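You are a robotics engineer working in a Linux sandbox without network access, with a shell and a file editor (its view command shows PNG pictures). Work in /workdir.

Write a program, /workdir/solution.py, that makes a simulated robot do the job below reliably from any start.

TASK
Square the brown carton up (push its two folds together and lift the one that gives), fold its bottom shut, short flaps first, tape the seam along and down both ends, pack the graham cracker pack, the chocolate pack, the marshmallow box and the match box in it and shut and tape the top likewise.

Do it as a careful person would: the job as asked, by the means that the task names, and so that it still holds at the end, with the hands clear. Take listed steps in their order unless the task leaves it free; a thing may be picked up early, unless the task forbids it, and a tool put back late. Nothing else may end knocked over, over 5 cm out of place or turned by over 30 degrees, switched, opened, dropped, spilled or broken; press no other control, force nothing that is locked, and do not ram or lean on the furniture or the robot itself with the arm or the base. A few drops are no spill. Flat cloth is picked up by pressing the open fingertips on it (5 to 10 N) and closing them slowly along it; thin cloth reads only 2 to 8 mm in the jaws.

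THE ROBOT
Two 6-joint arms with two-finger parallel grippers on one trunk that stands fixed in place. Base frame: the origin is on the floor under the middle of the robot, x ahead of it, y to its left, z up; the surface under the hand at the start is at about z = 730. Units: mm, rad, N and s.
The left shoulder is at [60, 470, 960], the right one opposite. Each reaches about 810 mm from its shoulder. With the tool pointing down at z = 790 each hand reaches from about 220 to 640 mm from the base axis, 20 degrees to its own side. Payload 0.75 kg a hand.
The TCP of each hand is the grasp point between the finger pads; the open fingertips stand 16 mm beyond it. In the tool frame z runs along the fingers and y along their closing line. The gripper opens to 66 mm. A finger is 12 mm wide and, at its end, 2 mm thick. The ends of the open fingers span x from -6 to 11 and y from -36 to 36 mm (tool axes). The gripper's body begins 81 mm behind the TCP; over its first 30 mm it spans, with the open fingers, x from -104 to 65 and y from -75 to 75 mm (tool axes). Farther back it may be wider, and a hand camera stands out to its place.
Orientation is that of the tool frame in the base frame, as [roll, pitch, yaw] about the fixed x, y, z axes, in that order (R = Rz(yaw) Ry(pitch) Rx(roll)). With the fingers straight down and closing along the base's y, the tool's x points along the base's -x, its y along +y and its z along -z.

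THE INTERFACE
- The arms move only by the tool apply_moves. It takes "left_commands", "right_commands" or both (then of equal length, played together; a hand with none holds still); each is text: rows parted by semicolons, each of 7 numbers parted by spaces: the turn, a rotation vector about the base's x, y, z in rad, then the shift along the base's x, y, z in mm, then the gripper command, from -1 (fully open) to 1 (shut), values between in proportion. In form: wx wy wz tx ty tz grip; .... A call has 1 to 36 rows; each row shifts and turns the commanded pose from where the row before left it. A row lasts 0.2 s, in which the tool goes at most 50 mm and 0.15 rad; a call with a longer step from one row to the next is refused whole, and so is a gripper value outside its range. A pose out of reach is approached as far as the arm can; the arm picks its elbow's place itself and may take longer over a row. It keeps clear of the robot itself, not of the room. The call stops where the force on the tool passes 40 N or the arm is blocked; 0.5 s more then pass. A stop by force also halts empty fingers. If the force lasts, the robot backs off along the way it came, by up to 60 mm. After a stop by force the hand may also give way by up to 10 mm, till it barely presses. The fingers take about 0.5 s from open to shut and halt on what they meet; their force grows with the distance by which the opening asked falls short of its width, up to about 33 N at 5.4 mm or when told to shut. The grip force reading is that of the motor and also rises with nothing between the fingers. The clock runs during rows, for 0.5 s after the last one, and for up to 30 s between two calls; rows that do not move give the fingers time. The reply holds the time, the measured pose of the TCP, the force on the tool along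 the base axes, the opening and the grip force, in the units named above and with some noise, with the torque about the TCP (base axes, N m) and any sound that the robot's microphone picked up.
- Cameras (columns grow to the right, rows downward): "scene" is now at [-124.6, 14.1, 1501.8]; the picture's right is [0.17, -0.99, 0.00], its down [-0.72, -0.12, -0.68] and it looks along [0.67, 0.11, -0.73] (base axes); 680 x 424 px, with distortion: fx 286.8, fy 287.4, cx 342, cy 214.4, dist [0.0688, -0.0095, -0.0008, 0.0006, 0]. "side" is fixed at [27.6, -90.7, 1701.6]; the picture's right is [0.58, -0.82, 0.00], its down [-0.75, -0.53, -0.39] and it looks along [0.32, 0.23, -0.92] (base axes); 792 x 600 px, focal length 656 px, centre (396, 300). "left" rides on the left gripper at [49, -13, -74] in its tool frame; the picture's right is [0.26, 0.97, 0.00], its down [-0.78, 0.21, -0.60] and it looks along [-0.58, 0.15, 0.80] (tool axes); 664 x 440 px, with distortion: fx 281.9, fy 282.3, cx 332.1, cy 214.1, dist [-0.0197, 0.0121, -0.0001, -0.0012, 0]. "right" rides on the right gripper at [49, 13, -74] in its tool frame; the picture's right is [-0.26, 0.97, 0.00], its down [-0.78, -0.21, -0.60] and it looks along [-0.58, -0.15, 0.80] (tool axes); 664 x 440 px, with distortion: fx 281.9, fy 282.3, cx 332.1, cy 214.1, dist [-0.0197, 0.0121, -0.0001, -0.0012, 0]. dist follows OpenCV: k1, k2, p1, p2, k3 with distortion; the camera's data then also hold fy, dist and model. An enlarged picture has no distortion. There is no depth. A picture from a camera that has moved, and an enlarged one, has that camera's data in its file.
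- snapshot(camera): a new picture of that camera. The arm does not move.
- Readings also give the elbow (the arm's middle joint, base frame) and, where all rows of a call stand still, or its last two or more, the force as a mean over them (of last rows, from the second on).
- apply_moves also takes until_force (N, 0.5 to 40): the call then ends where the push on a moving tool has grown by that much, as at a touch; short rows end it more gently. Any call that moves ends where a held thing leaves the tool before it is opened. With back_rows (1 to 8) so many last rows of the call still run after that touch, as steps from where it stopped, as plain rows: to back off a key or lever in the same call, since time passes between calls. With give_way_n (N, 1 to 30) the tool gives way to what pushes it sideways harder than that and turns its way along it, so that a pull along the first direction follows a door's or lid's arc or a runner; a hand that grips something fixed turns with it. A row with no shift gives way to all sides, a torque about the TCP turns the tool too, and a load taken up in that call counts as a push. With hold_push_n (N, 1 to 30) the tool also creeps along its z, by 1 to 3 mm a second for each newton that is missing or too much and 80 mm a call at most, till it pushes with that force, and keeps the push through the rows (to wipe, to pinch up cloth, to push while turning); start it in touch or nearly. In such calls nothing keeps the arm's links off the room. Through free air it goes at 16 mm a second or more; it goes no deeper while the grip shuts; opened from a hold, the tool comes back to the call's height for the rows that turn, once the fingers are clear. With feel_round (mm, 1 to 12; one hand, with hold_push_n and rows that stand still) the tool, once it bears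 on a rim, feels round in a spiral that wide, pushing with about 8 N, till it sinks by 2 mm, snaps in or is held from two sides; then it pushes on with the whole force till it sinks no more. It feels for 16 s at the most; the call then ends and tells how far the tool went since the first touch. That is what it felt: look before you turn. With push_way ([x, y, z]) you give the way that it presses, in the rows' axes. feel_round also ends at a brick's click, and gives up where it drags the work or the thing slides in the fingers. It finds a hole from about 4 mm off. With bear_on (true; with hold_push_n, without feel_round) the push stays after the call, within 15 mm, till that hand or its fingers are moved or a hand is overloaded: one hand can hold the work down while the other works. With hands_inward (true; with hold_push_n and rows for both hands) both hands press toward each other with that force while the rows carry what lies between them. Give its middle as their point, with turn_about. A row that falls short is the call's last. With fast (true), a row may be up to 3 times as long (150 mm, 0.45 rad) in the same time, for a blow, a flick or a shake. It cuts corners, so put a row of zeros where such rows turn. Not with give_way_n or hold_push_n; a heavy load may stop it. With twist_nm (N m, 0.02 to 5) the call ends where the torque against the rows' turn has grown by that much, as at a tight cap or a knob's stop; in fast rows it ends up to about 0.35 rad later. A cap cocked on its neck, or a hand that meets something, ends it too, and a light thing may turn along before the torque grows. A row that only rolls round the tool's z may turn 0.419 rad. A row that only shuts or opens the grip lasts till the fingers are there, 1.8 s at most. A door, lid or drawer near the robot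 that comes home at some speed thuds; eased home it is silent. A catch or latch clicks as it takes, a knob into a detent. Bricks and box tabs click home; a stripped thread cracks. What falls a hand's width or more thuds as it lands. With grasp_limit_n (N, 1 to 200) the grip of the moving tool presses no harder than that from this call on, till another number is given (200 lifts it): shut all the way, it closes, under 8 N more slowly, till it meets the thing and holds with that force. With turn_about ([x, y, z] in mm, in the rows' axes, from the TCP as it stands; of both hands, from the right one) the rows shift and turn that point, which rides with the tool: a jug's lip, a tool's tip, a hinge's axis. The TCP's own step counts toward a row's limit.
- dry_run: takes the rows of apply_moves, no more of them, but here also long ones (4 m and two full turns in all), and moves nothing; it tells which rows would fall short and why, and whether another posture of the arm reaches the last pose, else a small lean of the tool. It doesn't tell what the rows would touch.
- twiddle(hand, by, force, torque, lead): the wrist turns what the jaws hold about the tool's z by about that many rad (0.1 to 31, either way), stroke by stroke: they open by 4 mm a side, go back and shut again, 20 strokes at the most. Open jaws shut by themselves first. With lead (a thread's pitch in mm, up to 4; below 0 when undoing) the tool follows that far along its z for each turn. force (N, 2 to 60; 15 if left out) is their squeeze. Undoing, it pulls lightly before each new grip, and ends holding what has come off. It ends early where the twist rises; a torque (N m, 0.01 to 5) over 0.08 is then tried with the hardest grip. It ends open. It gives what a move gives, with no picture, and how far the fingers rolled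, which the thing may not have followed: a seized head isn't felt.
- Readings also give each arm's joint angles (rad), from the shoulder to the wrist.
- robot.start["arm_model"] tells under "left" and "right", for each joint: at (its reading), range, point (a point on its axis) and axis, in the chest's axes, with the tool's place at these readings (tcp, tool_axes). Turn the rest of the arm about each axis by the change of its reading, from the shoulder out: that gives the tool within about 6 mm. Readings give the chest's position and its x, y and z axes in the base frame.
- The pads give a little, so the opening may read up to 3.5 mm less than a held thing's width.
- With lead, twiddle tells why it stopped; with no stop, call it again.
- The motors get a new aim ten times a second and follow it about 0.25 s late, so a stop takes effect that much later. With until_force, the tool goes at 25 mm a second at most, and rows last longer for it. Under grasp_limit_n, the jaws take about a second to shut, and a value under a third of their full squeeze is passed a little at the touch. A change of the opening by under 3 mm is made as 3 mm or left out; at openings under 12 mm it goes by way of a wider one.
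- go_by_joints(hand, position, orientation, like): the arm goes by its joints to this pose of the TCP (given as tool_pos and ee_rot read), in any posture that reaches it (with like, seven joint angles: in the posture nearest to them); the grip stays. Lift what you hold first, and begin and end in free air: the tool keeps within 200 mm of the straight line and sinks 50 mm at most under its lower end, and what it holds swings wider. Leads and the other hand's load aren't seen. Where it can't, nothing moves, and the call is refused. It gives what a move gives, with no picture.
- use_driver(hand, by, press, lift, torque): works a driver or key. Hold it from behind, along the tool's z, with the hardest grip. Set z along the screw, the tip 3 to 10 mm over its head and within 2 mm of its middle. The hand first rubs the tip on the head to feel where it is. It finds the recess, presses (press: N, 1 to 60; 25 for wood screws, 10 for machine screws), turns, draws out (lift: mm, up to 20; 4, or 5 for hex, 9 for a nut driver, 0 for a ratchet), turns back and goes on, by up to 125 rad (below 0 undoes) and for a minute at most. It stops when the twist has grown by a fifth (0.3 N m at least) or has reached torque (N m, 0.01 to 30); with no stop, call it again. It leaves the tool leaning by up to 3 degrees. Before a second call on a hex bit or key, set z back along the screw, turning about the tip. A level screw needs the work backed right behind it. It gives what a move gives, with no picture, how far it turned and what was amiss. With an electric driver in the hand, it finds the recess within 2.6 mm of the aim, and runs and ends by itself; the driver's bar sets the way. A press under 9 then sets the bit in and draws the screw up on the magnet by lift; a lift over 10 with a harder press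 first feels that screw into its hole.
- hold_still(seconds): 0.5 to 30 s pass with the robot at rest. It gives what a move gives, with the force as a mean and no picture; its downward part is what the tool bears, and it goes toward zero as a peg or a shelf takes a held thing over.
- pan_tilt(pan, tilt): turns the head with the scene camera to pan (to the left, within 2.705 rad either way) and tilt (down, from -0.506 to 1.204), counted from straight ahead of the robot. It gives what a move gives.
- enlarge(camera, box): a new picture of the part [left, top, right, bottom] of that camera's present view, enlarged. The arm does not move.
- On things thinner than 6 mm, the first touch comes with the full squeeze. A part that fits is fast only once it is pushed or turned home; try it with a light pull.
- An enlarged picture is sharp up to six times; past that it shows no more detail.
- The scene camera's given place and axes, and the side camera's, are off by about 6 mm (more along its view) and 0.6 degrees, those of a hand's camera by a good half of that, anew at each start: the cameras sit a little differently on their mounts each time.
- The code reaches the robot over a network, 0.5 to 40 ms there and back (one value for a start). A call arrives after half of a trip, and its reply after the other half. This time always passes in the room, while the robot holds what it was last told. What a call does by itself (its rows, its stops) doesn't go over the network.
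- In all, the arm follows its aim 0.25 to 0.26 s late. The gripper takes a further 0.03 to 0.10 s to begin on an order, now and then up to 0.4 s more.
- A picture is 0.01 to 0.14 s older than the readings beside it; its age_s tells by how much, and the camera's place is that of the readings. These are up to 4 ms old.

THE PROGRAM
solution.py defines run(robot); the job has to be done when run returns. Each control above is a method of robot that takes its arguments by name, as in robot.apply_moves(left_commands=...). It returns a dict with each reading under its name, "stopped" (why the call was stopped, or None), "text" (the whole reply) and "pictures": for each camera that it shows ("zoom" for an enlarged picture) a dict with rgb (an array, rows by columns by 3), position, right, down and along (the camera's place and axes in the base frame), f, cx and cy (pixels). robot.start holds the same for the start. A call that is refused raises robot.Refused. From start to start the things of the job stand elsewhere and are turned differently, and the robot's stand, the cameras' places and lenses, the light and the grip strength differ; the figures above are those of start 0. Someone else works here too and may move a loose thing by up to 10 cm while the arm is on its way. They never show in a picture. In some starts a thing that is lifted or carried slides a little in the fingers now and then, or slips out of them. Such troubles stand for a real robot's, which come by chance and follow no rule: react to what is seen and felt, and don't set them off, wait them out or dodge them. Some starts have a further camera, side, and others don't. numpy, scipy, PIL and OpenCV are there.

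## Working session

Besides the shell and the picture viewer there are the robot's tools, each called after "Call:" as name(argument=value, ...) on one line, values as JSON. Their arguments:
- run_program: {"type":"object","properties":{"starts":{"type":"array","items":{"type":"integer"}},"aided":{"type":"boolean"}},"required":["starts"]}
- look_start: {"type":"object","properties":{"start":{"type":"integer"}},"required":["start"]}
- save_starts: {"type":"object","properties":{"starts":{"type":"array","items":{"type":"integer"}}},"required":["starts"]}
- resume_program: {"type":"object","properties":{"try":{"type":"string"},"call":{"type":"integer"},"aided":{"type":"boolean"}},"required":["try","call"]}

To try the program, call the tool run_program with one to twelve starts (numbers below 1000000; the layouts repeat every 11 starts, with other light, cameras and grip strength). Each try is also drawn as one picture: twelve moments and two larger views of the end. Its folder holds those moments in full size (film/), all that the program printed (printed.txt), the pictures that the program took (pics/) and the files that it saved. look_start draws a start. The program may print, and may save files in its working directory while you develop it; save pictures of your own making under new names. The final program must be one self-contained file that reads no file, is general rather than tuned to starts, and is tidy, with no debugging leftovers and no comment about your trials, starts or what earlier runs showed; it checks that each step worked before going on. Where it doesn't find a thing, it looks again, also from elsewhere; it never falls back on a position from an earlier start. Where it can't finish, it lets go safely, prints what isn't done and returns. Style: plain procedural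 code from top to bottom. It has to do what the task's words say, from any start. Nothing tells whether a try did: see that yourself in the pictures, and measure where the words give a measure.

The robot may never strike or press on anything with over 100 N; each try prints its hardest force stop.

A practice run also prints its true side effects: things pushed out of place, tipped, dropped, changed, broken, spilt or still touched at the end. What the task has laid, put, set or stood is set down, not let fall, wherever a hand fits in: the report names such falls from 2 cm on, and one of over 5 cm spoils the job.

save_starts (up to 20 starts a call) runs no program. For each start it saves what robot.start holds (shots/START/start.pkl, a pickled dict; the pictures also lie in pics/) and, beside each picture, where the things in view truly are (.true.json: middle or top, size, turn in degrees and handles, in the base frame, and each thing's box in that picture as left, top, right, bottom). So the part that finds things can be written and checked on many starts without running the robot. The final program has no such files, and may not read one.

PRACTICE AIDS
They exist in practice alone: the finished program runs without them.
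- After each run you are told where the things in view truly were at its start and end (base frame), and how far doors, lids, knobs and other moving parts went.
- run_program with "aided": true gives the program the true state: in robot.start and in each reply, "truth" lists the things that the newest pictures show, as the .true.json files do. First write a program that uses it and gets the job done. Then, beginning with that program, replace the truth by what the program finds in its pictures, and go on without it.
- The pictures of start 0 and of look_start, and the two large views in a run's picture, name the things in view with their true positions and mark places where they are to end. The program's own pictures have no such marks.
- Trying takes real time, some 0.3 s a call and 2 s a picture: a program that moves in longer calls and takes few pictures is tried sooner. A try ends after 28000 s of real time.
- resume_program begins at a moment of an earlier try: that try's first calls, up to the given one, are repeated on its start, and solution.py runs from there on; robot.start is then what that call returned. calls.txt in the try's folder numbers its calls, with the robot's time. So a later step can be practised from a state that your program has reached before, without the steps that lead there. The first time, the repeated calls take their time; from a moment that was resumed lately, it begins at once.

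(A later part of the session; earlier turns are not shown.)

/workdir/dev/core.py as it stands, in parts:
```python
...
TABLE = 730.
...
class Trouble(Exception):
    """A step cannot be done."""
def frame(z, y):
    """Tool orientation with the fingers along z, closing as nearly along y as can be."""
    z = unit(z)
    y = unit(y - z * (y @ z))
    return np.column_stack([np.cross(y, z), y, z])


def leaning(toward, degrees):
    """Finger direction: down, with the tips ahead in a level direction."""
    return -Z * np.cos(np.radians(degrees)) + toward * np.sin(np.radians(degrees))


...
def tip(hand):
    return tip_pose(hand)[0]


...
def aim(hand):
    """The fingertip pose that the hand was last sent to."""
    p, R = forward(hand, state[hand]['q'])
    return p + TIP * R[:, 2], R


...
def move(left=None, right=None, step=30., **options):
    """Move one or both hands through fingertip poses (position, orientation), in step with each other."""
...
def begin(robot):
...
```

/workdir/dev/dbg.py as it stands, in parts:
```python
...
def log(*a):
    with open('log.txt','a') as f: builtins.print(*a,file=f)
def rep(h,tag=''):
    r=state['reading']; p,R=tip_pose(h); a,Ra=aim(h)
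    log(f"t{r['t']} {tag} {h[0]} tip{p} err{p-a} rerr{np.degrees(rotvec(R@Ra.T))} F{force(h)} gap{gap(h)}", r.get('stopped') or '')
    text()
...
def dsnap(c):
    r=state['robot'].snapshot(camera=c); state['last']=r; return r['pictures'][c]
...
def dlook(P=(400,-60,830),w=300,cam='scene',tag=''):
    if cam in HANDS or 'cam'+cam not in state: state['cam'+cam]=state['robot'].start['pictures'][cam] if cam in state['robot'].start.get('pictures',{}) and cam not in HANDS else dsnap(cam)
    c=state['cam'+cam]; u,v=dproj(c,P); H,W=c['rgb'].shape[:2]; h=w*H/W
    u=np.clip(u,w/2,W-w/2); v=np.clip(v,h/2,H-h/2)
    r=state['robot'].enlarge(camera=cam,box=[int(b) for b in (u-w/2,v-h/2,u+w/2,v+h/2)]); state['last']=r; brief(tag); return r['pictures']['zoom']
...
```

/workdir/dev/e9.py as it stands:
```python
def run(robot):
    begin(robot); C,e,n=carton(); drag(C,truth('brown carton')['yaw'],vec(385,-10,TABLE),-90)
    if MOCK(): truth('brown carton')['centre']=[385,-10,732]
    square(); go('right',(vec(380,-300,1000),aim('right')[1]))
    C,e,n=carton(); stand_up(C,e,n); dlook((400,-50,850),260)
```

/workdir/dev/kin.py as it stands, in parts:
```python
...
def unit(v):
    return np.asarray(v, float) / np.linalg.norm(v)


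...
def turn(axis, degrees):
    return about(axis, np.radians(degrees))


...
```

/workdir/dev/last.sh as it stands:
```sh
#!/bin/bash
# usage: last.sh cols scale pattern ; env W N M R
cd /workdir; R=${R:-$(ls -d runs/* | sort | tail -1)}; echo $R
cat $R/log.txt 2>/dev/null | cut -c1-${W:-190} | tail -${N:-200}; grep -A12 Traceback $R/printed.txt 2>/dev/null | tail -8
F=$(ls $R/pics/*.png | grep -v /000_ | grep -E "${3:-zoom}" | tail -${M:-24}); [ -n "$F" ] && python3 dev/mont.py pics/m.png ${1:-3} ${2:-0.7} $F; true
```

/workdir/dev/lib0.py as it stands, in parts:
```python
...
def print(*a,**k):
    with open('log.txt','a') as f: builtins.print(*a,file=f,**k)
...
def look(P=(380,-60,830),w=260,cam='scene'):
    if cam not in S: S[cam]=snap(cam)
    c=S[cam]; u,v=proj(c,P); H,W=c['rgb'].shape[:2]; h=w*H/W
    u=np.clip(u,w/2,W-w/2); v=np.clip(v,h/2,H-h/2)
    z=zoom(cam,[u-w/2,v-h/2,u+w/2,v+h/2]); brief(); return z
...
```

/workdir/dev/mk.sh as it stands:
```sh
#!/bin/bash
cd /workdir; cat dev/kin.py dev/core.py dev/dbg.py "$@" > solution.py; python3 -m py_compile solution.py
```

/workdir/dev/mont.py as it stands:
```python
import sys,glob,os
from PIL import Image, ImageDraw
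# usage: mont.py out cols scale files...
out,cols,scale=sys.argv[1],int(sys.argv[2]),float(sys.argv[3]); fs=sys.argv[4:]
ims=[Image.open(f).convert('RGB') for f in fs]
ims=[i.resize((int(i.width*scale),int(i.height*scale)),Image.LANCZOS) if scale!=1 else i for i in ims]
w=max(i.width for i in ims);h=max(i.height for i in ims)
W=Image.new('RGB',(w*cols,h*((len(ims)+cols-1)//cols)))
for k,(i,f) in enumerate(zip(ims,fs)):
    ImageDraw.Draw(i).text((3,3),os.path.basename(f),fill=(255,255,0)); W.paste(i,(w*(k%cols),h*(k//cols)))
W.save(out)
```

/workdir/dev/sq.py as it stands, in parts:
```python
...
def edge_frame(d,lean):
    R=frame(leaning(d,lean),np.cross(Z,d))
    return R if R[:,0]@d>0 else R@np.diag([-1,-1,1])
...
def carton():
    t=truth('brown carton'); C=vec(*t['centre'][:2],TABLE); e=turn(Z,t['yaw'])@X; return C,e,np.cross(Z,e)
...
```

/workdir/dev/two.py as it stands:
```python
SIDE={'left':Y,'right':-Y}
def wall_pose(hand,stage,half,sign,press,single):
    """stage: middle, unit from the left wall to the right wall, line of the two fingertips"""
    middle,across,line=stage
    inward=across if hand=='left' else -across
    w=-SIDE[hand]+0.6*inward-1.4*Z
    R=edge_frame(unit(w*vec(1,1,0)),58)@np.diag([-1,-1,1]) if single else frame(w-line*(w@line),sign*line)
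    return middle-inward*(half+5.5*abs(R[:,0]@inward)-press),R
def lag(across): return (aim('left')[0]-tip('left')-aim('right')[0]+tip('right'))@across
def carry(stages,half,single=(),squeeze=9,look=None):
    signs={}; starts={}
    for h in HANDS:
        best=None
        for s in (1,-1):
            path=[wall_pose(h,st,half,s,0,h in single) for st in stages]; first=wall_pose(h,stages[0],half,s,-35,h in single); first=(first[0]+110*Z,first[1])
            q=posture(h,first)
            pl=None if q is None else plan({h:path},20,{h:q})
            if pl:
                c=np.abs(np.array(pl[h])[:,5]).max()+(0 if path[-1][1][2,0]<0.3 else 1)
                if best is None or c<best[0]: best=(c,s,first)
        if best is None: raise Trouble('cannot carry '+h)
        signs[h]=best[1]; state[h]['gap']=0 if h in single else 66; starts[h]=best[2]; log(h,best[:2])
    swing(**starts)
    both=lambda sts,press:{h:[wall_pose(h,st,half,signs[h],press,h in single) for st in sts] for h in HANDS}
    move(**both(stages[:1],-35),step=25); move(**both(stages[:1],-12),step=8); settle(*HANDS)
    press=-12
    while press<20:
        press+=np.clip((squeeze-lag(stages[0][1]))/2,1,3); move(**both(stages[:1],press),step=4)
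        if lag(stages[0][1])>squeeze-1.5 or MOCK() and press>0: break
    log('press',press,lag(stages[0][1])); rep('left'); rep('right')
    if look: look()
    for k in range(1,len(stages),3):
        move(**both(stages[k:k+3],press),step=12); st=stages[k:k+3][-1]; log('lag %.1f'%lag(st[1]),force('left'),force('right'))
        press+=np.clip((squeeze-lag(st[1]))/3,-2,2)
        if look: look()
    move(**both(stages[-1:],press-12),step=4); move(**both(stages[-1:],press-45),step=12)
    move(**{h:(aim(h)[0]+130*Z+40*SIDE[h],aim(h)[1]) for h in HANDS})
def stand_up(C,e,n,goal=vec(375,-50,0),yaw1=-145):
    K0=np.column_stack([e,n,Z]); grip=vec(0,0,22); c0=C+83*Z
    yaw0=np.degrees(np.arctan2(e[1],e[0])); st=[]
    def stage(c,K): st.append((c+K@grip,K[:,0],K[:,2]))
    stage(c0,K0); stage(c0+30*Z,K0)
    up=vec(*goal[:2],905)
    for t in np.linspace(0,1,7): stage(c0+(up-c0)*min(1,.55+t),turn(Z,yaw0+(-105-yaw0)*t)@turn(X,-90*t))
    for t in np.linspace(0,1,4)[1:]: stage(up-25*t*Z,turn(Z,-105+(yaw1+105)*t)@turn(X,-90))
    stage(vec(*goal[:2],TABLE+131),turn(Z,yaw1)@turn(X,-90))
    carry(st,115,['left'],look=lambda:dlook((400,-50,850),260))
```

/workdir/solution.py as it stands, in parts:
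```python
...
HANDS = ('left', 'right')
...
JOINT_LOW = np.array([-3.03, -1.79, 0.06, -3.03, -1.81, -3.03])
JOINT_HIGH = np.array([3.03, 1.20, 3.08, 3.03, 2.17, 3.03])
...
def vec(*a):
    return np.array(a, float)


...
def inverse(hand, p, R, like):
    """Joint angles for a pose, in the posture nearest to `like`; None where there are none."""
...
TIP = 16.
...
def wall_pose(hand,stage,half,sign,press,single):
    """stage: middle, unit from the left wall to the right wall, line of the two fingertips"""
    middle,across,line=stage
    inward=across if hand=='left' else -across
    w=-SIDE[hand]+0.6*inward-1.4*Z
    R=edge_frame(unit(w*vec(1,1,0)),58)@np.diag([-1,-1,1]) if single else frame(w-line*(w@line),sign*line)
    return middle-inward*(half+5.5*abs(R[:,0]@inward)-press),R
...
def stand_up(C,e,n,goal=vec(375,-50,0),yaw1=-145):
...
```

```bash
cd /workdir && cat > /tmp/t.py <<'E'
exec(open('/workdir/solution.py').read())
np.set_printoptions(precision=2)
JOINT_LOW[:]=-9; JOINT_HIGH[:]=9
def carry(st,half,single,**k):
    for h in HANDS:
      for s in ((1,) if h in single else (1,-1)):
        q=None; print(h,s)
        for a in st:
            p,R=wall_pose(h,a,half,s,0,h in single); q=inverse(h,p-TIP*R[:,2],R,q); print('  ',p.round(),R[:,0].round(1),R[:,2].round(1),q)
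stand_up(vec(385,-30,730),-Y,X)
E
python3 /tmp/t.py
```

```text
left 1
   [385.  88. 835.] [ 0.   0.5 -0.8] [ 0.  -0.8 -0.5] [-0.55  0.52  1.98 -1.62  0.81  2.36]
   [385.  88. 865.] [ 0.   0.5 -0.8] [ 0.  -0.8 -0.5] [-0.55  0.45  1.97 -1.55  0.81  2.25]
   [380.  77. 886.] [-0.   0.5 -0.8] [ 0.  -0.8 -0.5] [-0.58  0.4   1.96 -1.51  0.79  2.17]
   [389.  73. 900.] [ 0.   0.5 -0.8] [-0.  -0.8 -0.5] [-0.57  0.4   1.9  -1.44  0.81  2.08]
   [397.  69. 913.] [ 0.   0.5 -0.8] [-0.  -0.8 -0.5] [-0.57  0.4   1.84 -1.37  0.84  2.  ]
   [406.  65. 921.] [ 0.   0.5 -0.8] [-0.  -0.8 -0.5] [-0.56  0.42  1.78 -1.32  0.87  1.96]
   [414.  63. 916.] [ 0.   0.5 -0.8] [-0.1 -0.8 -0.5] [-0.55  0.45  1.73 -1.31  0.89  1.95]
   [421.  60. 911.] [ 0.   0.5 -0.8] [-0.1 -0.8 -0.5] [-0.54  0.49  1.69 -1.29  0.91  1.95]
   [427.  58. 905.] [ 0.1  0.5 -0.8] [-0.1 -0.8 -0.5] [-0.54  0.52  1.65 -1.28  0.93  1.95]
   [450.  43. 897.] [ 0.1  0.5 -0.8] [-0.2 -0.8 -0.5] [-0.53  0.66  1.44 -1.19  1.03  1.89]
   [470.  23. 888.] [ 0.1  0.5 -0.8] [-0.2 -0.8 -0.5] [-0.53  0.81  1.18 -1.12  1.14  1.81]
   [484.  -1. 880.] [ 0.2  0.5 -0.8] [-0.3 -0.8 -0.5] [-0.55  0.98  0.87 -1.06  1.26  1.71]
   [484.  -1. 861.] [ 0.2  0.5 -0.8] [-0.3 -0.8 -0.5] [-0.55  1.01  0.88 -1.07  1.24  1.74]
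right 1
   [ 385. -145.  835.] [-1.  0.  0.] [0. 1. 0.] [ 0.32  0.81  2.04  1.88  1.48 -1.3 ]
   [ 385. -145.  865.] [-1.  0.  0.] [0. 1. 0.] [ 0.32  0.72  2.08  1.88  1.46 -1.24]
   [ 380. -156.  886.] [-1. -0.  0.] [-0.  1.  0.] [ 0.3   0.64  2.14  1.85  1.46 -1.22]
   [ 378. -161.  900.] [-0.9  0.2  0.3] [ 0.2  1.  -0.1] [ 0.36  0.49  2.34  2.13  1.35 -1.05]
   [ 377. -165.  913.] [-0.8  0.4  0.5] [ 0.4  0.9 -0.2] [ 0.45  0.29  2.46  2.34  1.1  -0.8 ]
   [ 375. -169.  921.] [-0.5  0.6  0.6] [ 0.5  0.8 -0.3] [ 0.52  0.11  2.48  2.38  0.77 -0.46]
   [ 373. -170.  916.] [-0.3  0.6  0.7] [ 0.4  0.8 -0.5] [0.56 0.04 2.42 2.16 0.52 0.03]
   [ 370. -170.  911.] [-0.1  0.7  0.7] [ 0.3  0.7 -0.6] [0.54 0.04 2.33 1.66 0.46 0.75]
   [ 366. -170.  905.] [0.2 0.6 0.7] [ 0.2  0.7 -0.7] [0.5  0.08 2.25 1.33 0.59 1.25]
   [ 338. -165.  897.] [0.3 0.6 0.7] [ 0.3  0.6 -0.7] [ 0.69 -0.01  2.39  1.6   0.28  1.27]
   [ 312. -153.  888.] [0.5 0.5 0.7] [ 0.5  0.5 -0.7] [ 0.93 -0.03  2.42  1.45 -0.06  1.75]
   [ 290. -136.  880.] [0.6 0.4 0.6] [ 0.5  0.4 -0.8] [ 1.14  0.03  2.33  2.   -0.36  1.54]
   [ 290. -136.  861.] [0.6 0.4 0.6] [ 0.5  0.4 -0.8] [ 1.14  0.08  2.35  1.81 -0.34  1.74]
right -1
   [ 385. -145.  835.] [1. 0. 0.] [0. 1. 0.] [0.32 0.81 2.04 1.88 1.48 1.84]
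   [ 385. -145.  865.] [1. 0. 0.] [0. 1. 0.] [0.32 0.72 2.08 1.88 1.46 1.9 ]
   [ 380. -156.  886.] [1. 0. 0.] [-0.  1.  0.] [0.3  0.64 2.14 1.85 1.46 1.92]
   [ 378. -161.  900.] [ 0.9 -0.2 -0.3] [ 0.2  1.  -0.1] [0.36 0.49 2.34 2.13 1.35 2.09]
   [ 377. -165.  913.] [ 0.8 -0.4 -0.5] [ 0.4  0.9 -0.2] [0.45 0.29 2.46 2.34 1.1  2.34]
   [ 375. -169.  921.] [ 0.5 -0.6 -0.6] [ 0.5  0.8 -0.3] [0.52 0.11 2.48 2.38 0.77 2.68]
   [ 373. -170.  916.] [ 0.3 -0.6 -0.7] [ 0.4  0.8 -0.5] [0.56 0.04 2.42 2.16 0.52 3.18]
   [ 370. -170.  911.] [ 0.1 -0.7 -0.7] [ 0.3  0.7 -0.6] [0.54 0.04 2.33 1.66 0.46 3.89]
   [ 366. -170.  905.] [-0.2 -0.6 -0.7] [ 0.2  0.7 -0.7] [0.5  0.08 2.25 1.33 0.59 4.39]
   [ 338. -165.  897.] [-0.3 -0.6 -0.7] [ 0.3  0.6 -0.7] [ 0.69 -0.01  2.39  1.6   0.28  4.41]
   [ 312. -153.  888.] [-0.5 -0.5 -0.7] [ 0.5  0.5 -0.7] [ 0.93 -0.03  2.42  1.45 -0.06  4.89]
   [ 290. -136.  880.] [-0.6 -0.4 -0.6] [ 0.5  0.4 -0.8] [ 1.14  0.03  2.33  2.   -0.36  4.68]
   [ 290. -136.  861.] [-0.6 -0.4 -0.6] [ 0.5  0.4 -0.8] [ 1.14  0.08  2.35  1.81 -0.34  4.88]
```

```bash
cd /workdir && python3 - <<'E'
s=open('dev/two.py').read()
s=s.replace("R=edge_frame(unit(w*vec(1,1,0)),58)@np.diag([-1,-1,1]) if single else frame(w-line*(w@line),sign*line)\n    return middle-inward*(half+5.5*abs(R[:,0]@inward)-press),R",
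"z=leaning(-SIDE[hand],68)\n    R=frame(z,np.cross(z,X)) if single else frame(w-line*(w@line),sign*line)\n    return middle-inward*(half+5.5*abs(R[:,0]@inward)-press),R")
s=s.replace("goal=vec(375,-50,0),yaw1=-145","goal=vec(370,-60,0),yaw1=-42").replace("(-105-yaw0)*t","(-75-yaw0)*t").replace("-105+(yaw1+105)*t","-75+(yaw1+75)*t")
s+='''def turn_round(c,yaw0,goal=vec(375,-70,0),yaw1=0):
    st=[]
    def stage(c,z,yaw): K=turn(Z,yaw); st.append((vec(*c[:2],TABLE+z),-K[:,1],K[:,0]))
    stage(c,130,yaw0)
    for t in np.linspace(0,1,5): stage(c+(goal-c)*t,155,yaw0+(yaw1-yaw0)*t)
    stage(goal,130,yaw1)
    carry(st,80+3,['right'],look=lambda:dlook((400,-50,850),260))
'''
open('dev/two.py','w').write(s)
s=open('dev/e9.py').read()
s+="    turn_round(vec(370,-60,0),-42); dlook((400,-50,850),260)\n"
open('dev/e9.py','w').write(s)
E
dev/mk.sh dev/sq.py dev/two.py dev/e9.py; echo "turn_round(vec(370,-60,0),-42)" >> /tmp/t.py; python3 /tmp/t.py | awk '/^(left|right)/{print;n=0;next}{n++; if(n%2==1)print}' | cut -c1-120;  python3 -W ignore dev/mock.py 10 v | cut -c1-170 | grep -v '  T ' | grep -E 'mock|left|right'
```

```text
left 1
   [385.  85. 835.] [ 1.  0. -0.] [-0.  -0.9 -0.4] [-0.52  0.6   2.   -1.81  0.98 -2.14]
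   [377.  68. 886.] [ 1.  0. -0.] [-0.  -0.9 -0.4] [-0.57  0.47  2.   -1.77  0.92 -2.29]
   [373.  59. 913.] [ 1.  0. -0.] [-0.  -0.9 -0.4] [-0.59  0.4   1.99 -1.73  0.89 -2.39]
   [369.  58. 916.] [ 1.  0. -0.] [-0.  -0.9 -0.4] [-0.6   0.39  2.   -1.73  0.88 -2.39]
   [361.  58. 905.] [ 1.  0. -0.] [-0.  -0.9 -0.4] [-0.61  0.4   2.03 -1.78  0.89 -2.33]
   [316.  48. 888.] [ 1.  0. -0.] [-0.  -0.9 -0.4] [-0.71  0.39  2.15 -1.96  0.86 -2.18]
   [296.  36. 861.] [ 1.  0. -0.] [-0.  -0.9 -0.4] [-0.78  0.46  2.17 -2.1   0.87 -2.04]
right 1
   [ 385. -145.  835.] [-1.  0.  0.] [0. 1. 0.] [ 0.32  0.81  2.04  1.88  1.48 -1.3 ]
   [ 377. -162.  886.] [-1. -0.  0.] [-0.  1.  0.] [ 0.28  0.63  2.15  1.84  1.47 -1.23]
   [ 393. -172.  913.] [-0.8  0.4  0.4] [ 0.3  0.9 -0.2] [ 0.35  0.31  2.36  2.08  1.09 -0.67]
   [ 409. -173.  916.] [-0.5  0.6  0.7] [ 0.2  0.8 -0.5] [0.37 0.2  2.14 1.46 0.78 0.39]
   [ 422. -169.  905.] [-0.2  0.6  0.7] [-0.2  0.7 -0.7] [0.35 0.42 1.72 0.95 1.15 1.17]
   [ 459. -142.  888.] [-0.4  0.6  0.7] [-0.4  0.6 -0.7] [0.4  0.75 1.15 0.76 1.51 1.17]
   [ 473. -123.  861.] [-0.6  0.5  0.7] [-0.5  0.4 -0.7] [0.45 0.98 0.77 0.68 1.69 1.15]
right -1
   [ 385. -145.  835.] [1. 0. 0.] [0. 1. 0.] [0.32 0.81 2.04 1.88 1.48 1.84]
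   [ 377. -162.  886.] [1. 0. 0.] [-0.  1.  0.] [0.28 0.63 2.15 1.84 1.47 1.91]
   [ 393. -172.  913.] [ 0.8 -0.4 -0.4] [ 0.3  0.9 -0.2] [0.35 0.31 2.36 2.08 1.09 2.47]
   [ 409. -173.  916.] [ 0.5 -0.6 -0.7] [ 0.2  0.8 -0.5] [0.37 0.2  2.14 1.46 0.78 3.53]
   [ 422. -169.  905.] [ 0.2 -0.6 -0.7] [-0.2  0.7 -0.7] [0.35 0.42 1.72 0.95 1.15 4.31]
   [ 459. -142.  888.] [ 0.4 -0.6 -0.7] [-0.4  0.6 -0.7] [0.4  0.75 1.15 0.76 1.51 4.31]
   [ 473. -123.  861.] [ 0.6 -0.5 -0.7] [-0.5  0.4 -0.7] [0.45 0.98 0.77 0.68 1.69 4.3 ]
left 1
   [428.   5. 860.] [ 0.5  0.5 -0.7] [-0.5 -0.5 -0.7] [-0.65  1.05  0.66 -0.76  1.53  1.73]
   [417.  12. 885.] [ 0.4  0.6 -0.7] [-0.4 -0.6 -0.7] [-0.64  0.81  1.05 -0.84  1.3   1.73]
   [390.  18. 885.] [ 0.1  0.7 -0.7] [-0.1 -0.7 -0.7] [-0.69  0.55  1.57 -1.05  0.86  1.73]
   [375.  17. 860.] [ 0.   0.7 -0.8] [-0.  -0.8 -0.7] [-0.75  0.51  1.76 -1.25  0.62  1.81]
left -1
   [428.   5. 860.] [-0.5 -0.5  0.7] [-0.5 -0.5 -0.7] [-0.65  1.05  0.66 -0.76  1.53 -1.41]
   [417.  12. 885.] [-0.4 -0.6  0.7] [-0.4 -0.6 -0.7] [-0.64  0.81  1.05 -0.84  1.3  -1.41]
   [390.  18. 885.] [-0.1 -0.7  0.7] [-0.1 -0.7 -0.7] [-0.69  0.55  1.57 -1.05  0.86 -1.41]
   [375.  17. 860.] [ 0.  -0.7  0.8] [-0.  -0.8 -0.7] [-0.75  0.51  1.76 -1.25  0.62 -1.34]
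right 1
   [ 312. -124.  860.] [1. 0. 0.] [ 0.   0.9 -0.4] [0.52 0.39 2.33 1.9  1.01 2.  ]
   [ 326. -136.  885.] [1. 0. 0.] [ 0.   0.9 -0.4] [0.47 0.32 2.31 1.78 1.01 2.12]
   [ 358. -150.  885.] [1. 0. 0.] [ 0.   0.9 -0.4] [0.38 0.36 2.22 1.68 1.05 2.18]
   [ 375. -153.  860.] [1. 0. 0.] [ 0.   0.9 -0.4] [0.36 0.46 2.16 1.68 1.06 2.13]Traceback (most recent call last):
  File "/workdir/dev/mock.py", line 27, in <module>
    rb=Rb(); G['run'](rb); print('mock ok',rb.n,'calls',rb.r['t'],'s')
             ~~~~~~~~^^^^
  File "solution.py", line 436, in run
    C,e,n=carton(); stand_up(C,e,n); dlook((400,-50,850),260)
                    ~~~~~~~~^^^^^^^
  File "solution.py", line 424, in stand_up
    carry(st,115,['left'],look=lambda:dlook((400,-50,850),260))
    ~~~~~^^^^^^^^^^^^^^^^^^^^^^^^^^^^^^^^^^^^^^^^^^^^^^^^^^^^^^
  File "solution.py", line 414, in carry
    move(**{h:(aim(h)[0]+130*Z+40*SIDE[h],aim(h)[1]) for h in HANDS})
    ~~~~^^^^^^^^^^^^^^^^^^^^^^^^^^^^^^^^^^^^^^^^^^^^^^^^^^^^^^^^^^^^^
  File "solution.py", line 213, in move
    raise Trouble('a pose is out of reach')
Trouble: a pose is out of reach
```

```bash
cd /workdir && python3 - <<'E'
s=open('dev/two.py').read()
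s=s.replace("move(**both(stages[-1:],press-12),step=4); move(**both(stages[-1:],press-45),step=12)\n    move(**{h:(aim(h)[0]+130*Z+40*SIDE[h],aim(h)[1]) for h in HANDS})",
"move(**both(stages[-1:],press-16),step=4)\n    move(**{h:[(aim(h)[0]+10*Z+70*SIDE[h],aim(h)[1]),(aim(h)[0]+130*Z+130*SIDE[h]-20*X,aim(h)[1])] for h in HANDS})")
s=s.replace("first=wall_pose(h,stages[0],half,s,-35,h in single); first=(first[0]+110*Z,first[1])","first=wall_pose(h,stages[0],half,s,-15,h in single); first=(first[0]+110*Z+90*SIDE[h],first[1])")
s=s.replace("move(**both(stages[:1],-35),step=25); move(**both(stages[:1],-12),step=8)","move(**{h:(p[0][0]+50*SIDE[h],p[0][1]) for h,p in both(stages[:1],-15).items()},step=25); move(**both(stages[:1],-12),step=12)")
s=s.replace("goal=vec(370,-60,0)","goal=vec(355,-50,0)")
open('dev/two.py','w').write(s)
E
sed -i 's/turn_round(vec(370,-60,0)/turn_round(vec(355,-50,0)/' dev/e9.py
dev/mk.sh dev/sq.py dev/two.py dev/e9.py;  python3 -W ignore dev/mock.py 10 v | cut -c1-170 | grep -v '  T ' | grep -E 'mock|left|right'
```

```text
mock ok 72 calls 118.0 s
left (np.float64(2.3687394735393243), 1)
right (np.float64(2.286930815474796), 1)
left (np.float64(1.844659222016526), 1)
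right (np.float64(2.3572784159649958), 1)
```

Call:
run_program(starts=[10], aided=true)

```text
start 10: the program ran to its end; ended at 130 s after 101 calls; force stops 0; side effects: none; picture: runs/029_start10/film.png
truly, at the start (base frame, mm): brown carton middle [460.0, 10.0, 732.0], turned -90.0 degrees; graham cracker pack middle [320.0, 268.0, 750.0], turned 77.0 degrees; brown carton inside top [415.0, 10.0, 813.0], turned -90.0 degrees; chocolate pack middle [426.0, 298.0, 743.0], turned 97.0 degrees; marshmallow box middle [516.0, 245.0, 751.0], turned -89.0 degrees; match box middle [670.0, 260.0, 743.0], turned 36.0 degrees; brown carton front bottom flap middle [369.0, 10.0, 732.0], turned to 0.0 degrees (shut 90.0, open 0.0); brown carton left bottom flap middle [373.0, 45.0, 738.0], turned to 0.0 degrees (shut 90.0, open 0.0); brown carton back bottom flap middle [369.0, -150.0, 741.0], turned to 0.0 degrees (shut 90.0, open 0.0); brown carton left wall middle [460.0, 45.0, 738.0], turned to 2.0 degrees (shut 90.0, open 0.0); brown carton back wall middle [460.0, -150.0, 741.0], turned to 178.0 degrees (shut 90.0, open 0.0); brown carton right bottom flap middle [373.0, -185.0, 735.0], turned to -0.0 degrees (shut 90.0, open 0.0); brown carton left top flap middle [547.0, 45.0, 738.0], turned to 0.0 degrees (shut 90.0, open 0.0); brown carton front top flap middle [551.0, 10.0, 732.0], turned to 0.0 degrees (shut 90.0, open 0.0); brown carton back top flap middle [551.0, -150.0, 741.0], turned to 0.0 degrees (shut 90.0, open 0.0)
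truly, at the end (base frame, mm): brown carton middle [342.0, 74.0, 732.0], turned -67.0 degrees; graham cracker pack middle [320.0, 268.0, 750.0], turned 77.0 degrees; brown carton inside top [301.0, 56.0, 813.0], turned -67.0 degrees; chocolate pack middle [426.0, 298.0, 743.0], turned 97.0 degrees; marshmallow box middle [516.0, 245.0, 751.0], turned -89.0 degrees; match box middle [670.0, 260.0, 743.0], turned 36.0 degrees; brown carton left wall middle [320.0, 125.0, 787.0], turned to 40.6 degrees (shut 90.0, open 0.0); brown carton left top flap middle [400.0, 160.0, 787.0], turned to 0.0 degrees (shut 90.0, open 0.0); brown carton left bottom flap middle [240.0, 90.0, 787.0], turned to 0.0 degrees (shut 90.0, open 0.0); brown carton back wall middle [390.0, -38.0, 840.0], turned to 139.4 degrees (shut 90.0, open 0.0); brown carton back top flap middle [474.0, -1.0, 840.0], turned to 0.2 degrees (shut 90.0, open 0.0); brown carton right bottom flap middle [332.0, -123.0, 784.0], turned to -0.0 degrees (shut 90.0, open 0.0); brown carton back bottom flap middle [307.0, -74.0, 839.0], turned to 0.4 degrees (shut 90.0, open 0.0); brown carton front top flap middle [426.0, 110.0, 732.0], turned to 0.6 degrees (shut 90.0, open 0.0); brown carton front bottom flap middle [258.0, 38.0, 732.0], turned to 0.1 degrees (shut 90.0, open 0.0); red tape gun middle [474.0, -416.0, 759.0], turned 10.0 degrees
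truly, parts that move: brown carton front bottom flap turns from 90 (shut) to 0 (open) degrees: 0 at the start, 0 to 0.1 on the way, 0.1 at the end; brown carton left bottom flap turns from 90 (shut) to 0 (open) degrees: 0 at the start, 0 to 0 on the way, 0 at the end; brown carton back bottom flap turns from 90 (shut) to 0 (open) degrees: 0 at the start, 0 to 0.4 on the way, 0.4 at the end; brown carton left wall turns from 90 (shut) to 0 (open) degrees: 2 at the start, 2 to 135 on the way, 40.6 at the end; brown carton back wall turns from 90 (shut) to 0 (open) degrees: 178 at the start, 45 to 178 on the way, 139.4 at the end; brown carton right bottom flap turns from 90 (shut) to 0 (open) degrees: -0 at the start, -0 to -0 on the way, -0 at the end; brown carton left top flap turns from 90 (shut) to 0 (open) degrees: 0 at the start, 0 to 0 on the way, 0 at the end; brown carton front top flap turns from 90 (shut) to 0 (open) degrees: 0 at the start, 0 to 0.6 on the way, 0.6 at the end
```

```bash
cd /workdir && W=130 dev/last.sh 4 0.55 'zoom'
```

```text
runs/029_start10
   T dragged C[396, -7, 732] yaw-88 tilt0 lw=2 bw=178 lbf=0 rbf=-0 bbf=0 ltf=0 fbf=0 ftf=0 btf=0 gun[474, -416, 759] yaw10 tilt0
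contact [ 408.7 -281.2  740.5] 732.4748610280907
t41.0  r tip[ 413.8 -241.8  800.1] err[  7.1 -16.9  -2.7] rerr[-1.1 -0.5 -0.7] F[ -0.9 -17.5   0. ] gap66.2 
t41.0  l tip[402.5 118.5 735.9] err[10.6  9.5  5.9] rerr[ 0.4 -0.3  0.6] F[4.6 7.8 4.3] gap0.0 
18.6
t42.6  l tip[402.7 122.8 737. ] err[10.9  7.9  4. ] rerr[ 0.1 -0.8  0.9] F[6.5 6.1 1.6] gap0.0 
t46.9  r tip[ 406.9 -128.5  905.2] err[ 3.7 -2.4  6.3] rerr[ 0.2 -0.4 -0.2] F[-5.1 -7.1 10.1] gap65.9 
t46.9  l tip[401.1 123.3 737.2] err[9.4 8.4 4.2] rerr[ 0.1 -0.6  1.1] F[ 3.5  5.5 -0.4] gap0.0 
   T 77 C[399, -5, 734] yaw-86 tilt1 lw=78 bw=102 rw=78 ltf=0 lbf=0 bbf=0 btf=0 rbf=-0 rtf=-0 ftf=0
   T left away C[395, -4, 732] yaw-84 tilt0 bw=103 rw=77 bbf=0 btf=0 rbf=-0 rtf=-0 fbf=0 ftf=0 lw=77 ltf=0
t56.1  r tip[398.4  -8.  886.7] err[-0.8  4.1  5.8] rerr[ 0.5 -0.5  0.4] F[-3.7 -2.7  3.9] gap65.1 
   T 121 C[395, -4, 732] yaw-84 tilt0 bw=58 rw=122 btf=0 bbf=0 rtf=-0 rbf=-0 ftf=0 fbf=0 lw=122 ltf=0
t57.7  r tip[397.3   3.7 864.6] err[-1.6  5.8  8.8] rerr[1.1 0.  0.5] F[-4.4 -3.3  6.4] gap65.1 
   T 135 C[397, -21, 732] yaw-85 tilt0 bw=45 rw=135 btf=0 bbf=0 rtf=-0 rbf=-0 ftf=0 fbf=0 lw=135 ltf=0
   T rest C[396, -20, 732] yaw-85 tilt0 bw=106 btf=0 bbf=0 lw=74 ltf=0 lbf=0 rw=74 rtf=0 rbf=0 ftf=0
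left (np.float64(2.374081417970449), 1)
right (np.float64(2.2139966045799664), 1)
press -6.191815675316392 9.374514559569954
t74.6  l tip[387.9 106.1 832.8] err[ 2.5  4.9 -2.2] rerr[0.1 0.2 0.8] F[-4.6 15.1  2.3] gap0.0 
t74.6  r tip[ 412.1 -145.3  835.8] err[ 5.5 -4.3  0.8] rerr[ 0.2 -0.2 -0.9] F[ -3.5 -13.1   2.3] gap65.9 
   T  C[401, -25, 732] yaw-85 tilt0 rw=92 lw=92 lbf=0 rbf=0 rtf=0 ltf=0 bw=89 bbf=0 btf=0 fbf=0
lag -0.5 [ 2.7 -1.4 -3.8] [ 3.3  0.3 -4.2]
   T  C[388, -23, 763] yaw-87 tilt16 rw=67 rbf=0 lbf=0 lw=67 rtf=0 bw=113 bbf=0 ltf=0 btf=0 fbf=0
lag -2.7 [-1.1 -0.5  2.3] [-4.1 -1.4  0.1]
   T  C[392, 0, 732] yaw-87 tilt0 lbf=0 rw=72 lw=72 bw=108 bbf=0 rbf=0 rtf=0 btf=0 ltf=0 fbf=0
lag -0.5 [ 4.1 -3.1 -2.5] [-5.6 -4.7  2.7]
   T  C[393, 1, 732] yaw-86 tilt0 lbf=0 rw=72 rtf=0 bw=108 bbf=0 lw=72 btf=0 rbf=0 fbf=0 ltf=0
lag -0.4 [-3.5  2.3  2.4] [ 3.  -0.3  2.6]
   T  C[349, 71, 732] yaw-65 tilt0 lbf=0 bw=133 lw=47 bbf=0 btf=0 fbf=0 rbf=0 ltf=0 ftf=1 gun[474, -416, 759] yaw10 tilt0
   T  C[349, 73, 732] yaw-66 tilt0 lbf=0 lw=43 ltf=0 rbf=0 bw=137 bbf=0 gun[474, -416, 759] yaw10 tilt0 fbf=0 btf=0 ftf=1
left (np.float64(1.844659222016526), 1)
right (np.float64(2.3572784159649958), 1)
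press 21.0 0.5462001958451531
t119.7  l tip[399.7  -0.5 859.3] err[ 0.5  0.5 -0.7] rerr[ 0.3  0.  -0.2] F[ 7.1 -5.  -1.2] gap65.9 
t119.7  r tip[310.4 -98.  859.7] err[-0.7  0.9 -0.3] rerr[ 0.1  0.1 -0. ] F[-2.6 -2.4  1.6] gap0.0 
   T  C[342, 74, 732] yaw-67 tilt0 bbf=0 bw=141 btf=0 rbf=0 lw=39 ftf=1 ltf=0 fbf=0 lbf=0 gun[474, -416, 759] yaw10 tilt0
lag -1.6 [ 5.8 -4.4 -2.3] [-4.3 -0.5  1.8]
   T  C[342, 74, 732] yaw-67 tilt0 bw=139 bbf=0 rbf=-0 btf=0 lw=41 ltf=0 ftf=1 lbf=0 fbf=0 gun[474, -416, 759] yaw10 tilt0
lag -2.4 [-0.2  1.   1.7] [-3.6 -1.3  2.2]
   T  C[342, 74, 732] yaw-67 tilt0 bw=139 rbf=-0 bbf=0 btf=0 lw=41 lbf=0 fbf=0 ltf=0 ftf=1 gun[474, -416, 759] yaw10 tilt0
   T  C[342, 74, 732] yaw-67 tilt0 lw=41 ltf=0 lbf=0 bw=139 btf=0 rbf=-0 bbf=0 ftf=1 fbf=0 gun[474, -416, 759] yaw10 tilt0
```

View /workdir/pics/m.png

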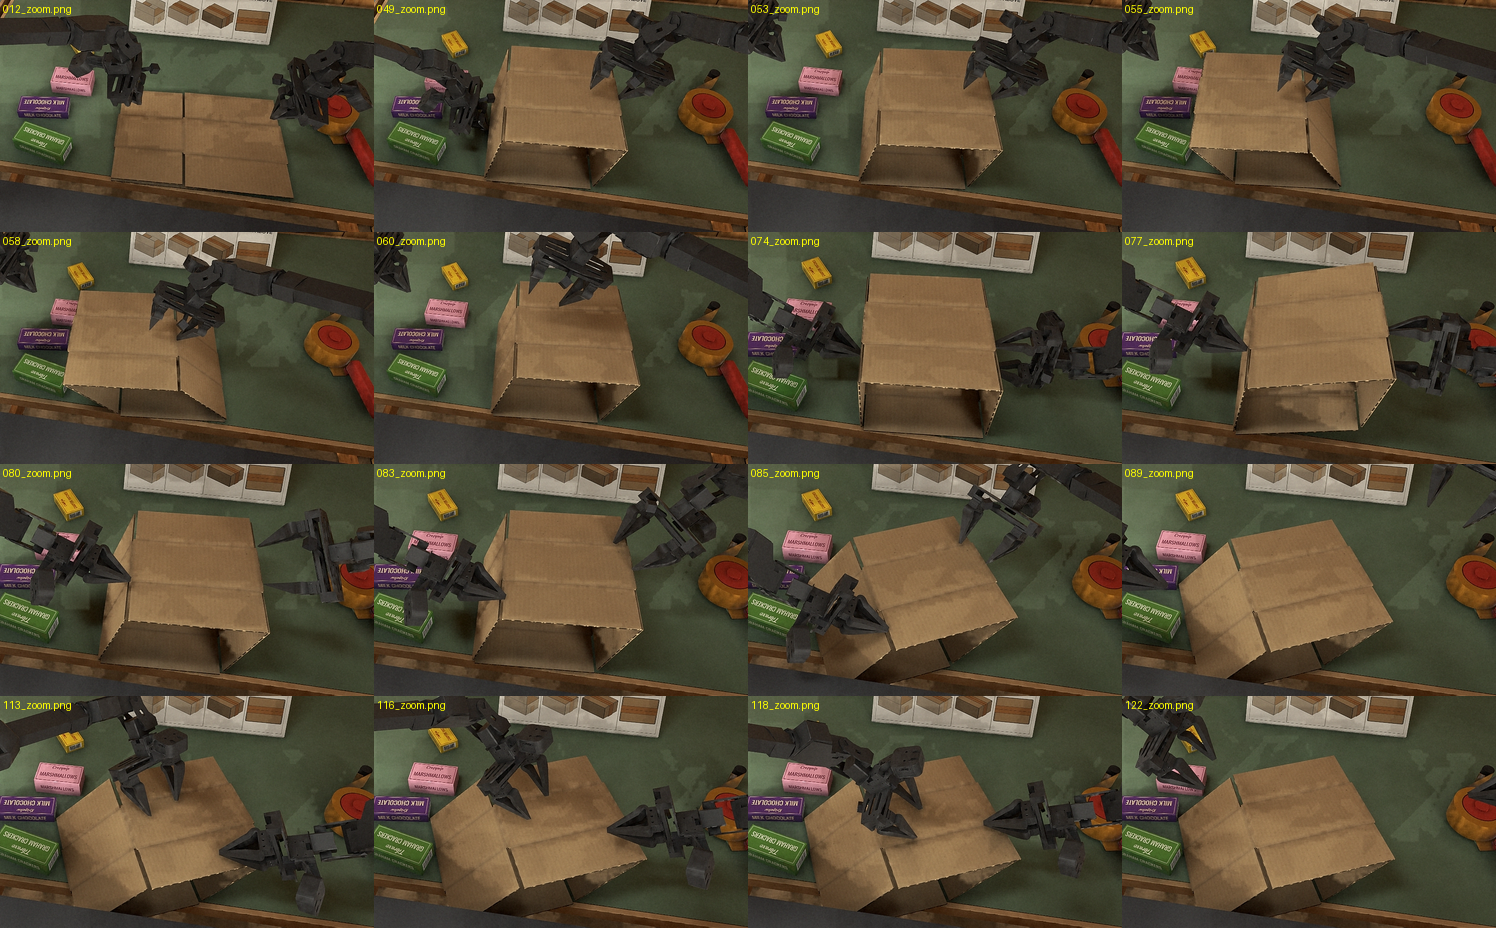

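```bash
cd /workdir && sed -n 50,58p runs/029_start10/calls.txt; python3 - <<'E'
s=open('dev/two.py').read()
s=s.replace("    for k in range(1,len(stages),3):","""    if FINE:
        m,a,l=stages[0]
        for dz in (3,6,10,15,22,30,45):
            move(**both([(m+dz*Z,a,l)],press),step=12); rep('left'); rep('right'); look()
        raise Trouble('fine')
    for k in range(1,len(stages),3):""")
open('dev/two.py','w').write(s)
E
cat > dev/e10.py <<'E'
FINE=True
def run(robot):
    begin(robot); dsnap('scene')
    C,e,n=carton()
    try: stand_up(C,e,n)
    except Trouble: pass
E
dev/mk.sh dev/sq.py dev/two.py dev/e10.py
```

```text
50 59.3 s enlarge
51 61.8 s apply_moves
52 66.3 s apply_moves
53 67.9 s apply_moves
54 69.4 s apply_moves
55 70.1 s apply_moves
56 71.0 s apply_moves
57 71.7 s apply_moves
58 72.4 s apply_moves
```

Call:
resume_program(try="029_start10", call=51, aided=true)

```text
start 10: the program ran to its end; ended at 82 s after 30 calls; force stops 0; side effects: campfire box right is still touched; campfire box left is still touched; picture: runs/030_start10/film.png
truly, at the start (base frame, mm): brown carton middle [460.0, 10.0, 732.0], turned -90.0 degrees; graham cracker pack middle [320.0, 268.0, 750.0], turned 77.0 degrees; brown carton inside top [415.0, 10.0, 813.0], turned -90.0 degrees; chocolate pack middle [426.0, 298.0, 743.0], turned 97.0 degrees; marshmallow box middle [516.0, 245.0, 751.0], turned -89.0 degrees; match box middle [670.0, 260.0, 743.0], turned 36.0 degrees; brown carton front bottom flap middle [369.0, 10.0, 732.0], turned to 0.0 degrees (shut 90.0, open 0.0); brown carton left bottom flap middle [373.0, 45.0, 738.0], turned to 0.0 degrees (shut 90.0, open 0.0); brown carton back bottom flap middle [369.0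, -150.0, 741.0], turned to 0.0 degrees (shut 90.0, open 0.0); brown carton left wall middle [460.0, 45.0, 738.0], turned to 2.0 degrees (shut 90.0, open 0.0); brown carton back wall middle [460.0, -150.0, 741.0], turned to 178.0 degrees (shut 90.0, open 0.0); brown carton right bottom flap middle [373.0, -185.0, 735.0], turned to -0.0 degrees (shut 90.0, open 0.0); brown carton left top flap middle [547.0, 45.0, 738.0], turned to 0.0 degrees (shut 90.0, open 0.0); brown carton front top flap middle [551.0, 10.0, 732.0], turned to 0.0 degrees (shut 90.0, open 0.0); brown carton back top flap middle [551.0, -150.0, 741.0], turned to 0.0 degrees (shut 90.0, open 0.0)
truly, at the end (base frame, mm): brown carton middle [399.0, -25.0, 753.0], turned -86.0 degrees; graham cracker pack middle [320.0, 268.0, 750.0], turned 77.0 degrees; brown carton inside top [353.0, -13.0, 833.0], turned -86.0 degrees; chocolate pack middle [426.0, 298.0, 743.0], turned 97.0 degrees; marshmallow box middle [516.0, 245.0, 751.0], turned -89.0 degrees; match box middle [670.0, 260.0, 743.0], turned 36.0 degrees; brown carton right wall middle [408.0, -138.0, 856.0], turned to 80.3 degrees (shut 90.0, open 0.0); brown carton left wall middle [390.0, 91.0, 814.0], turned to 80.3 degrees (shut 90.0, open 0.0); brown carton right bottom flap middle [320.0, -144.0, 856.0], turned to 0.0 degrees (shut 90.0, open 0.0); brown carton left bottom flap middle [303.0, 85.0, 814.0], turned to 0.0 degrees (shut 90.0, open 0.0); brown carton right top flap middle [495.0, -131.0, 856.0], turned to 0.0 degrees (shut 90.0, open 0.0); brown carton left top flap middle [477.0, 98.0, 814.0], turned to 0.0 degrees (shut 90.0, open 0.0); brown carton back wall middle [399.0, -21.0, 917.0], turned to 99.7 degrees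 (shut 90.0, open 0.0); brown carton back bottom flap middle [308.0, -28.0, 917.0], turned to 0.0 degrees (shut 90.0, open 0.0); brown carton back top flap middle [490.0, -14.0, 917.0], turned to 0.0 degrees (shut 90.0, open 0.0); brown carton front bottom flap middle [308.0, -32.0, 753.0], turned to 0.0 degrees (shut 90.0, open 0.0)
truly, parts that move: brown carton front bottom flap turns from 90 (shut) to 0 (open) degrees: 0 at the start, 0 to 0 on the way, 0 at the end; brown carton left bottom flap turns from 90 (shut) to 0 (open) degrees: 0 at the start, 0 to 0 on the way, 0 at the end; brown carton back bottom flap turns from 90 (shut) to 0 (open) degrees: 0 at the start, 0 to 0 on the way, 0 at the end; brown carton left wall turns from 90 (shut) to 0 (open) degrees: 2 at the start, 2 to 135 on the way, 80.3 at the end; brown carton back wall turns from 90 (shut) to 0 (open) degrees: 178 at the start, 45 to 178 on the way, 99.7 at the end; brown carton right bottom flap turns from 90 (shut) to 0 (open) degrees: -0 at the start, -0 to -0 on the way, 0 at the end; brown carton left top flap turns from 90 (shut) to 0 (open) degrees: 0 at the start, 0 to 0 on the way, 0 at the end; brown carton front top flap turns from 90 (shut) to 0 (open) degrees: 0 at the start, 0 to 0 on the way, 0 at the end
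```

```bash
cd /workdir && M=8 W=130 dev/last.sh 4 0.55 'zoom'
```

```text
runs/030_start10
left (np.float64(2.374081417970449), 1)
right (np.float64(2.2139966045799664), 1)
press -6.046938334063572 9.187584260369775
t76.8  l tip[388.5 106.2 831.2] err[ 3.1  5.1 -3.8] rerr[0.2 0.4 0.7] F[-4.6 16.4  3.3] gap0.0 
t76.8  r tip[ 410.6 -144.9  835.6] err[ 4.1 -4.   0.6] rerr[ 0.5 -0.1 -0.6] F[ -5.8 -15.4   8.3] gap65.9 
   T  C[399, -24, 732] yaw-85 tilt0 rw=91 lw=91 lbf=0 rbf=0 rtf=0 ltf=0 bw=89 bbf=0 btf=0 fbf=0
t77.6  l tip[388.3 105.7 832.9] err[ 2.9  4.6 -5.1] rerr[0.3 0.6 0.8] F[ 3.4 10.  -5.6] gap0.0 
t77.6  r tip[ 409.3 -145.5  835.6] err[ 2.8 -4.6 -2.4] rerr[-0.3 -0.  -0.6] F[  4.5 -11.1  -4.8] gap65.9 
   T  C[399, -26, 732] yaw-86 tilt0 rw=92 lw=92 lbf=0 rbf=0 rtf=0 ltf=0 bw=88 bbf=0 btf=0 fbf=0
t78.3  l tip[386.4 105.7 836.5] err[ 1.   4.6 -4.5] rerr[0.3 0.5 0.6] F[ 3.4  9.  -4.1] gap0.0 
t78.3  r tip[ 408.9 -145.3  837.3] err[ 2.3 -4.4 -3.7] rerr[-0.5  0.4 -0.5] F[  4.5 -10.3  -4.7] gap65.9 
   T  C[399, -26, 733] yaw-86 tilt0 rw=92 lw=92 lbf=0 rbf=0 rtf=0 ltf=0 bw=88 bbf=0 btf=0 fbf=0
t79.1  l tip[386.5 105.6 839.1] err[ 1.1  4.5 -5.9] rerr[0.3 0.5 0.7] F[ 3.4 10.4 -5. ] gap0.0 
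t79.1  r tip[ 408.4 -145.2  840.9] err[ 1.8 -4.3 -4.1] rerr[-0.5  0.4 -0.5] F[  4.4 -11.1  -5.2] gap65.9 
   T  C[398, -27, 735] yaw-86 tilt1 rw=91 lw=91 lbf=0 rbf=0 rtf=0 ltf=0 bw=89 bbf=0 btf=0 fbf=0
t79.8  l tip[386.2 105.5 844.6] err[ 0.8  4.4 -5.4] rerr[0.4 0.6 0.5] F[ 2.5  9.2 -4.6] gap0.0 
t79.8  r tip[ 408.4 -145.5  846.2] err[ 1.8 -4.6 -3.8] rerr[-0.4  0.3 -0.5] F[  4.4 -10.4  -3.6] gap65.9 
   T  C[398, -27, 737] yaw-86 tilt3 rw=90 lw=90 lbf=0 rbf=0 rtf=0 ltf=0 bw=90 bbf=0 btf=0 fbf=0
t80.6  l tip[386.4 105.7 851.7] err[ 1.   4.6 -5.3] rerr[0.4 0.5 0.5] F[ 3.2  8.9 -5.6] gap0.0 
t80.6  r tip[ 409.  -145.2  853.7] err[ 2.4 -4.3 -3.3] rerr[-0.4  0.2 -0.5] F[ 5.  -9.5 -3.3] gap65.9 
   T  C[399, -26, 741] yaw-86 tilt4 rw=88 lw=88 lbf=0 rbf=0 rtf=0 ltf=0 bw=92 bbf=0 btf=0 fbf=0
t81.4  l tip[386.5 105.2 860.2] err[ 1.1  4.1 -4.8] rerr[0.4 0.5 0.6] F[ 4.1  9.1 -3.8] gap0.0 
t81.4  r tip[ 409.3 -145.   862.7] err[ 2.7 -4.1 -2.3] rerr[-0.2 -0.  -0.4] F[ 3.8 -9.3 -3.4] gap65.9 
   T  C[399, -26, 745] yaw-86 tilt7 rw=85 lw=85 rbf=0 lbf=0 rtf=0 ltf=0 bw=95 bbf=0 btf=0 fbf=0
t82.3  l tip[384.6 103.2 875.3] err[-0.8  2.1 -4.7] rerr[0.3 0.5 0.3] F[ 2.8  7.2 -4.3] gap0.0 
t82.3  r tip[ 408.7 -144.6  878.7] err[ 2.1 -3.7 -1.3] rerr[-0.1  0.3 -0.3] F[ 5.  -7.9 -2.8] gap65.9 
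   T  C[399, -25, 753] yaw-86 tilt11 rw=80 lw=80 rbf=0 lbf=0 rtf=0 ltf=0 bw=100 bbf=0 btf=0 fbf=0
```

```bash
cd /workdir && python3 - <<'E'
s=open('dev/two.py').read()
s=s.replace("R=frame(z,np.cross(z,X)) if single","R=(frame(z,np.cross(z,X)) if SINGLE==0 else frame(z,X*(1 if hand=='left' else -1))) if single")
s=s.replace("for dz in (3,6,10,15,22,30,45):","for dz in (10,22,45):").replace("rep('left'); rep('right'); look()","rep('left'); rep('right'); look(); dlook(tip('left'),50)")
s=s.replace("        raise Trouble('fine')","        move(**both([(m,a,l)],press),step=8); move(**both([(m,a,l)],press-14),step=8); raise Trouble('fine')")
s=s.replace("carry(st,115,['left'],look","carry(st,115,['left'],squeeze=SQ,look")
open('dev/two.py','w').write(s)
E
cat > dev/e10.py <<'E'
FINE=True
def run(robot):
    global SINGLE,SQ
    begin(robot)
    for SINGLE,SQ in ((1,9),(0,16)):
        dsnap('scene'); C,e,n=carton(); log('====',SINGLE,SQ)
        try: stand_up(C,e,n)
        except Trouble as t: log(t)
        move(**{h:(aim(h)[0]+110*Z+90*SIDE[h],aim(h)[1]) for h in HANDS})
E
dev/mk.sh dev/sq.py dev/two.py dev/e10.py; python3 -W ignore dev/mock.py 10 v | grep -E 'mock|fine|cannot|left|===='
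```

```text
mock ok 29 calls 39.5 s
==== 1 9
left (np.float64(2.7073632953493143), 1)
fine
==== 0 16
left (np.float64(2.4882450395203204), 1)
fine
```

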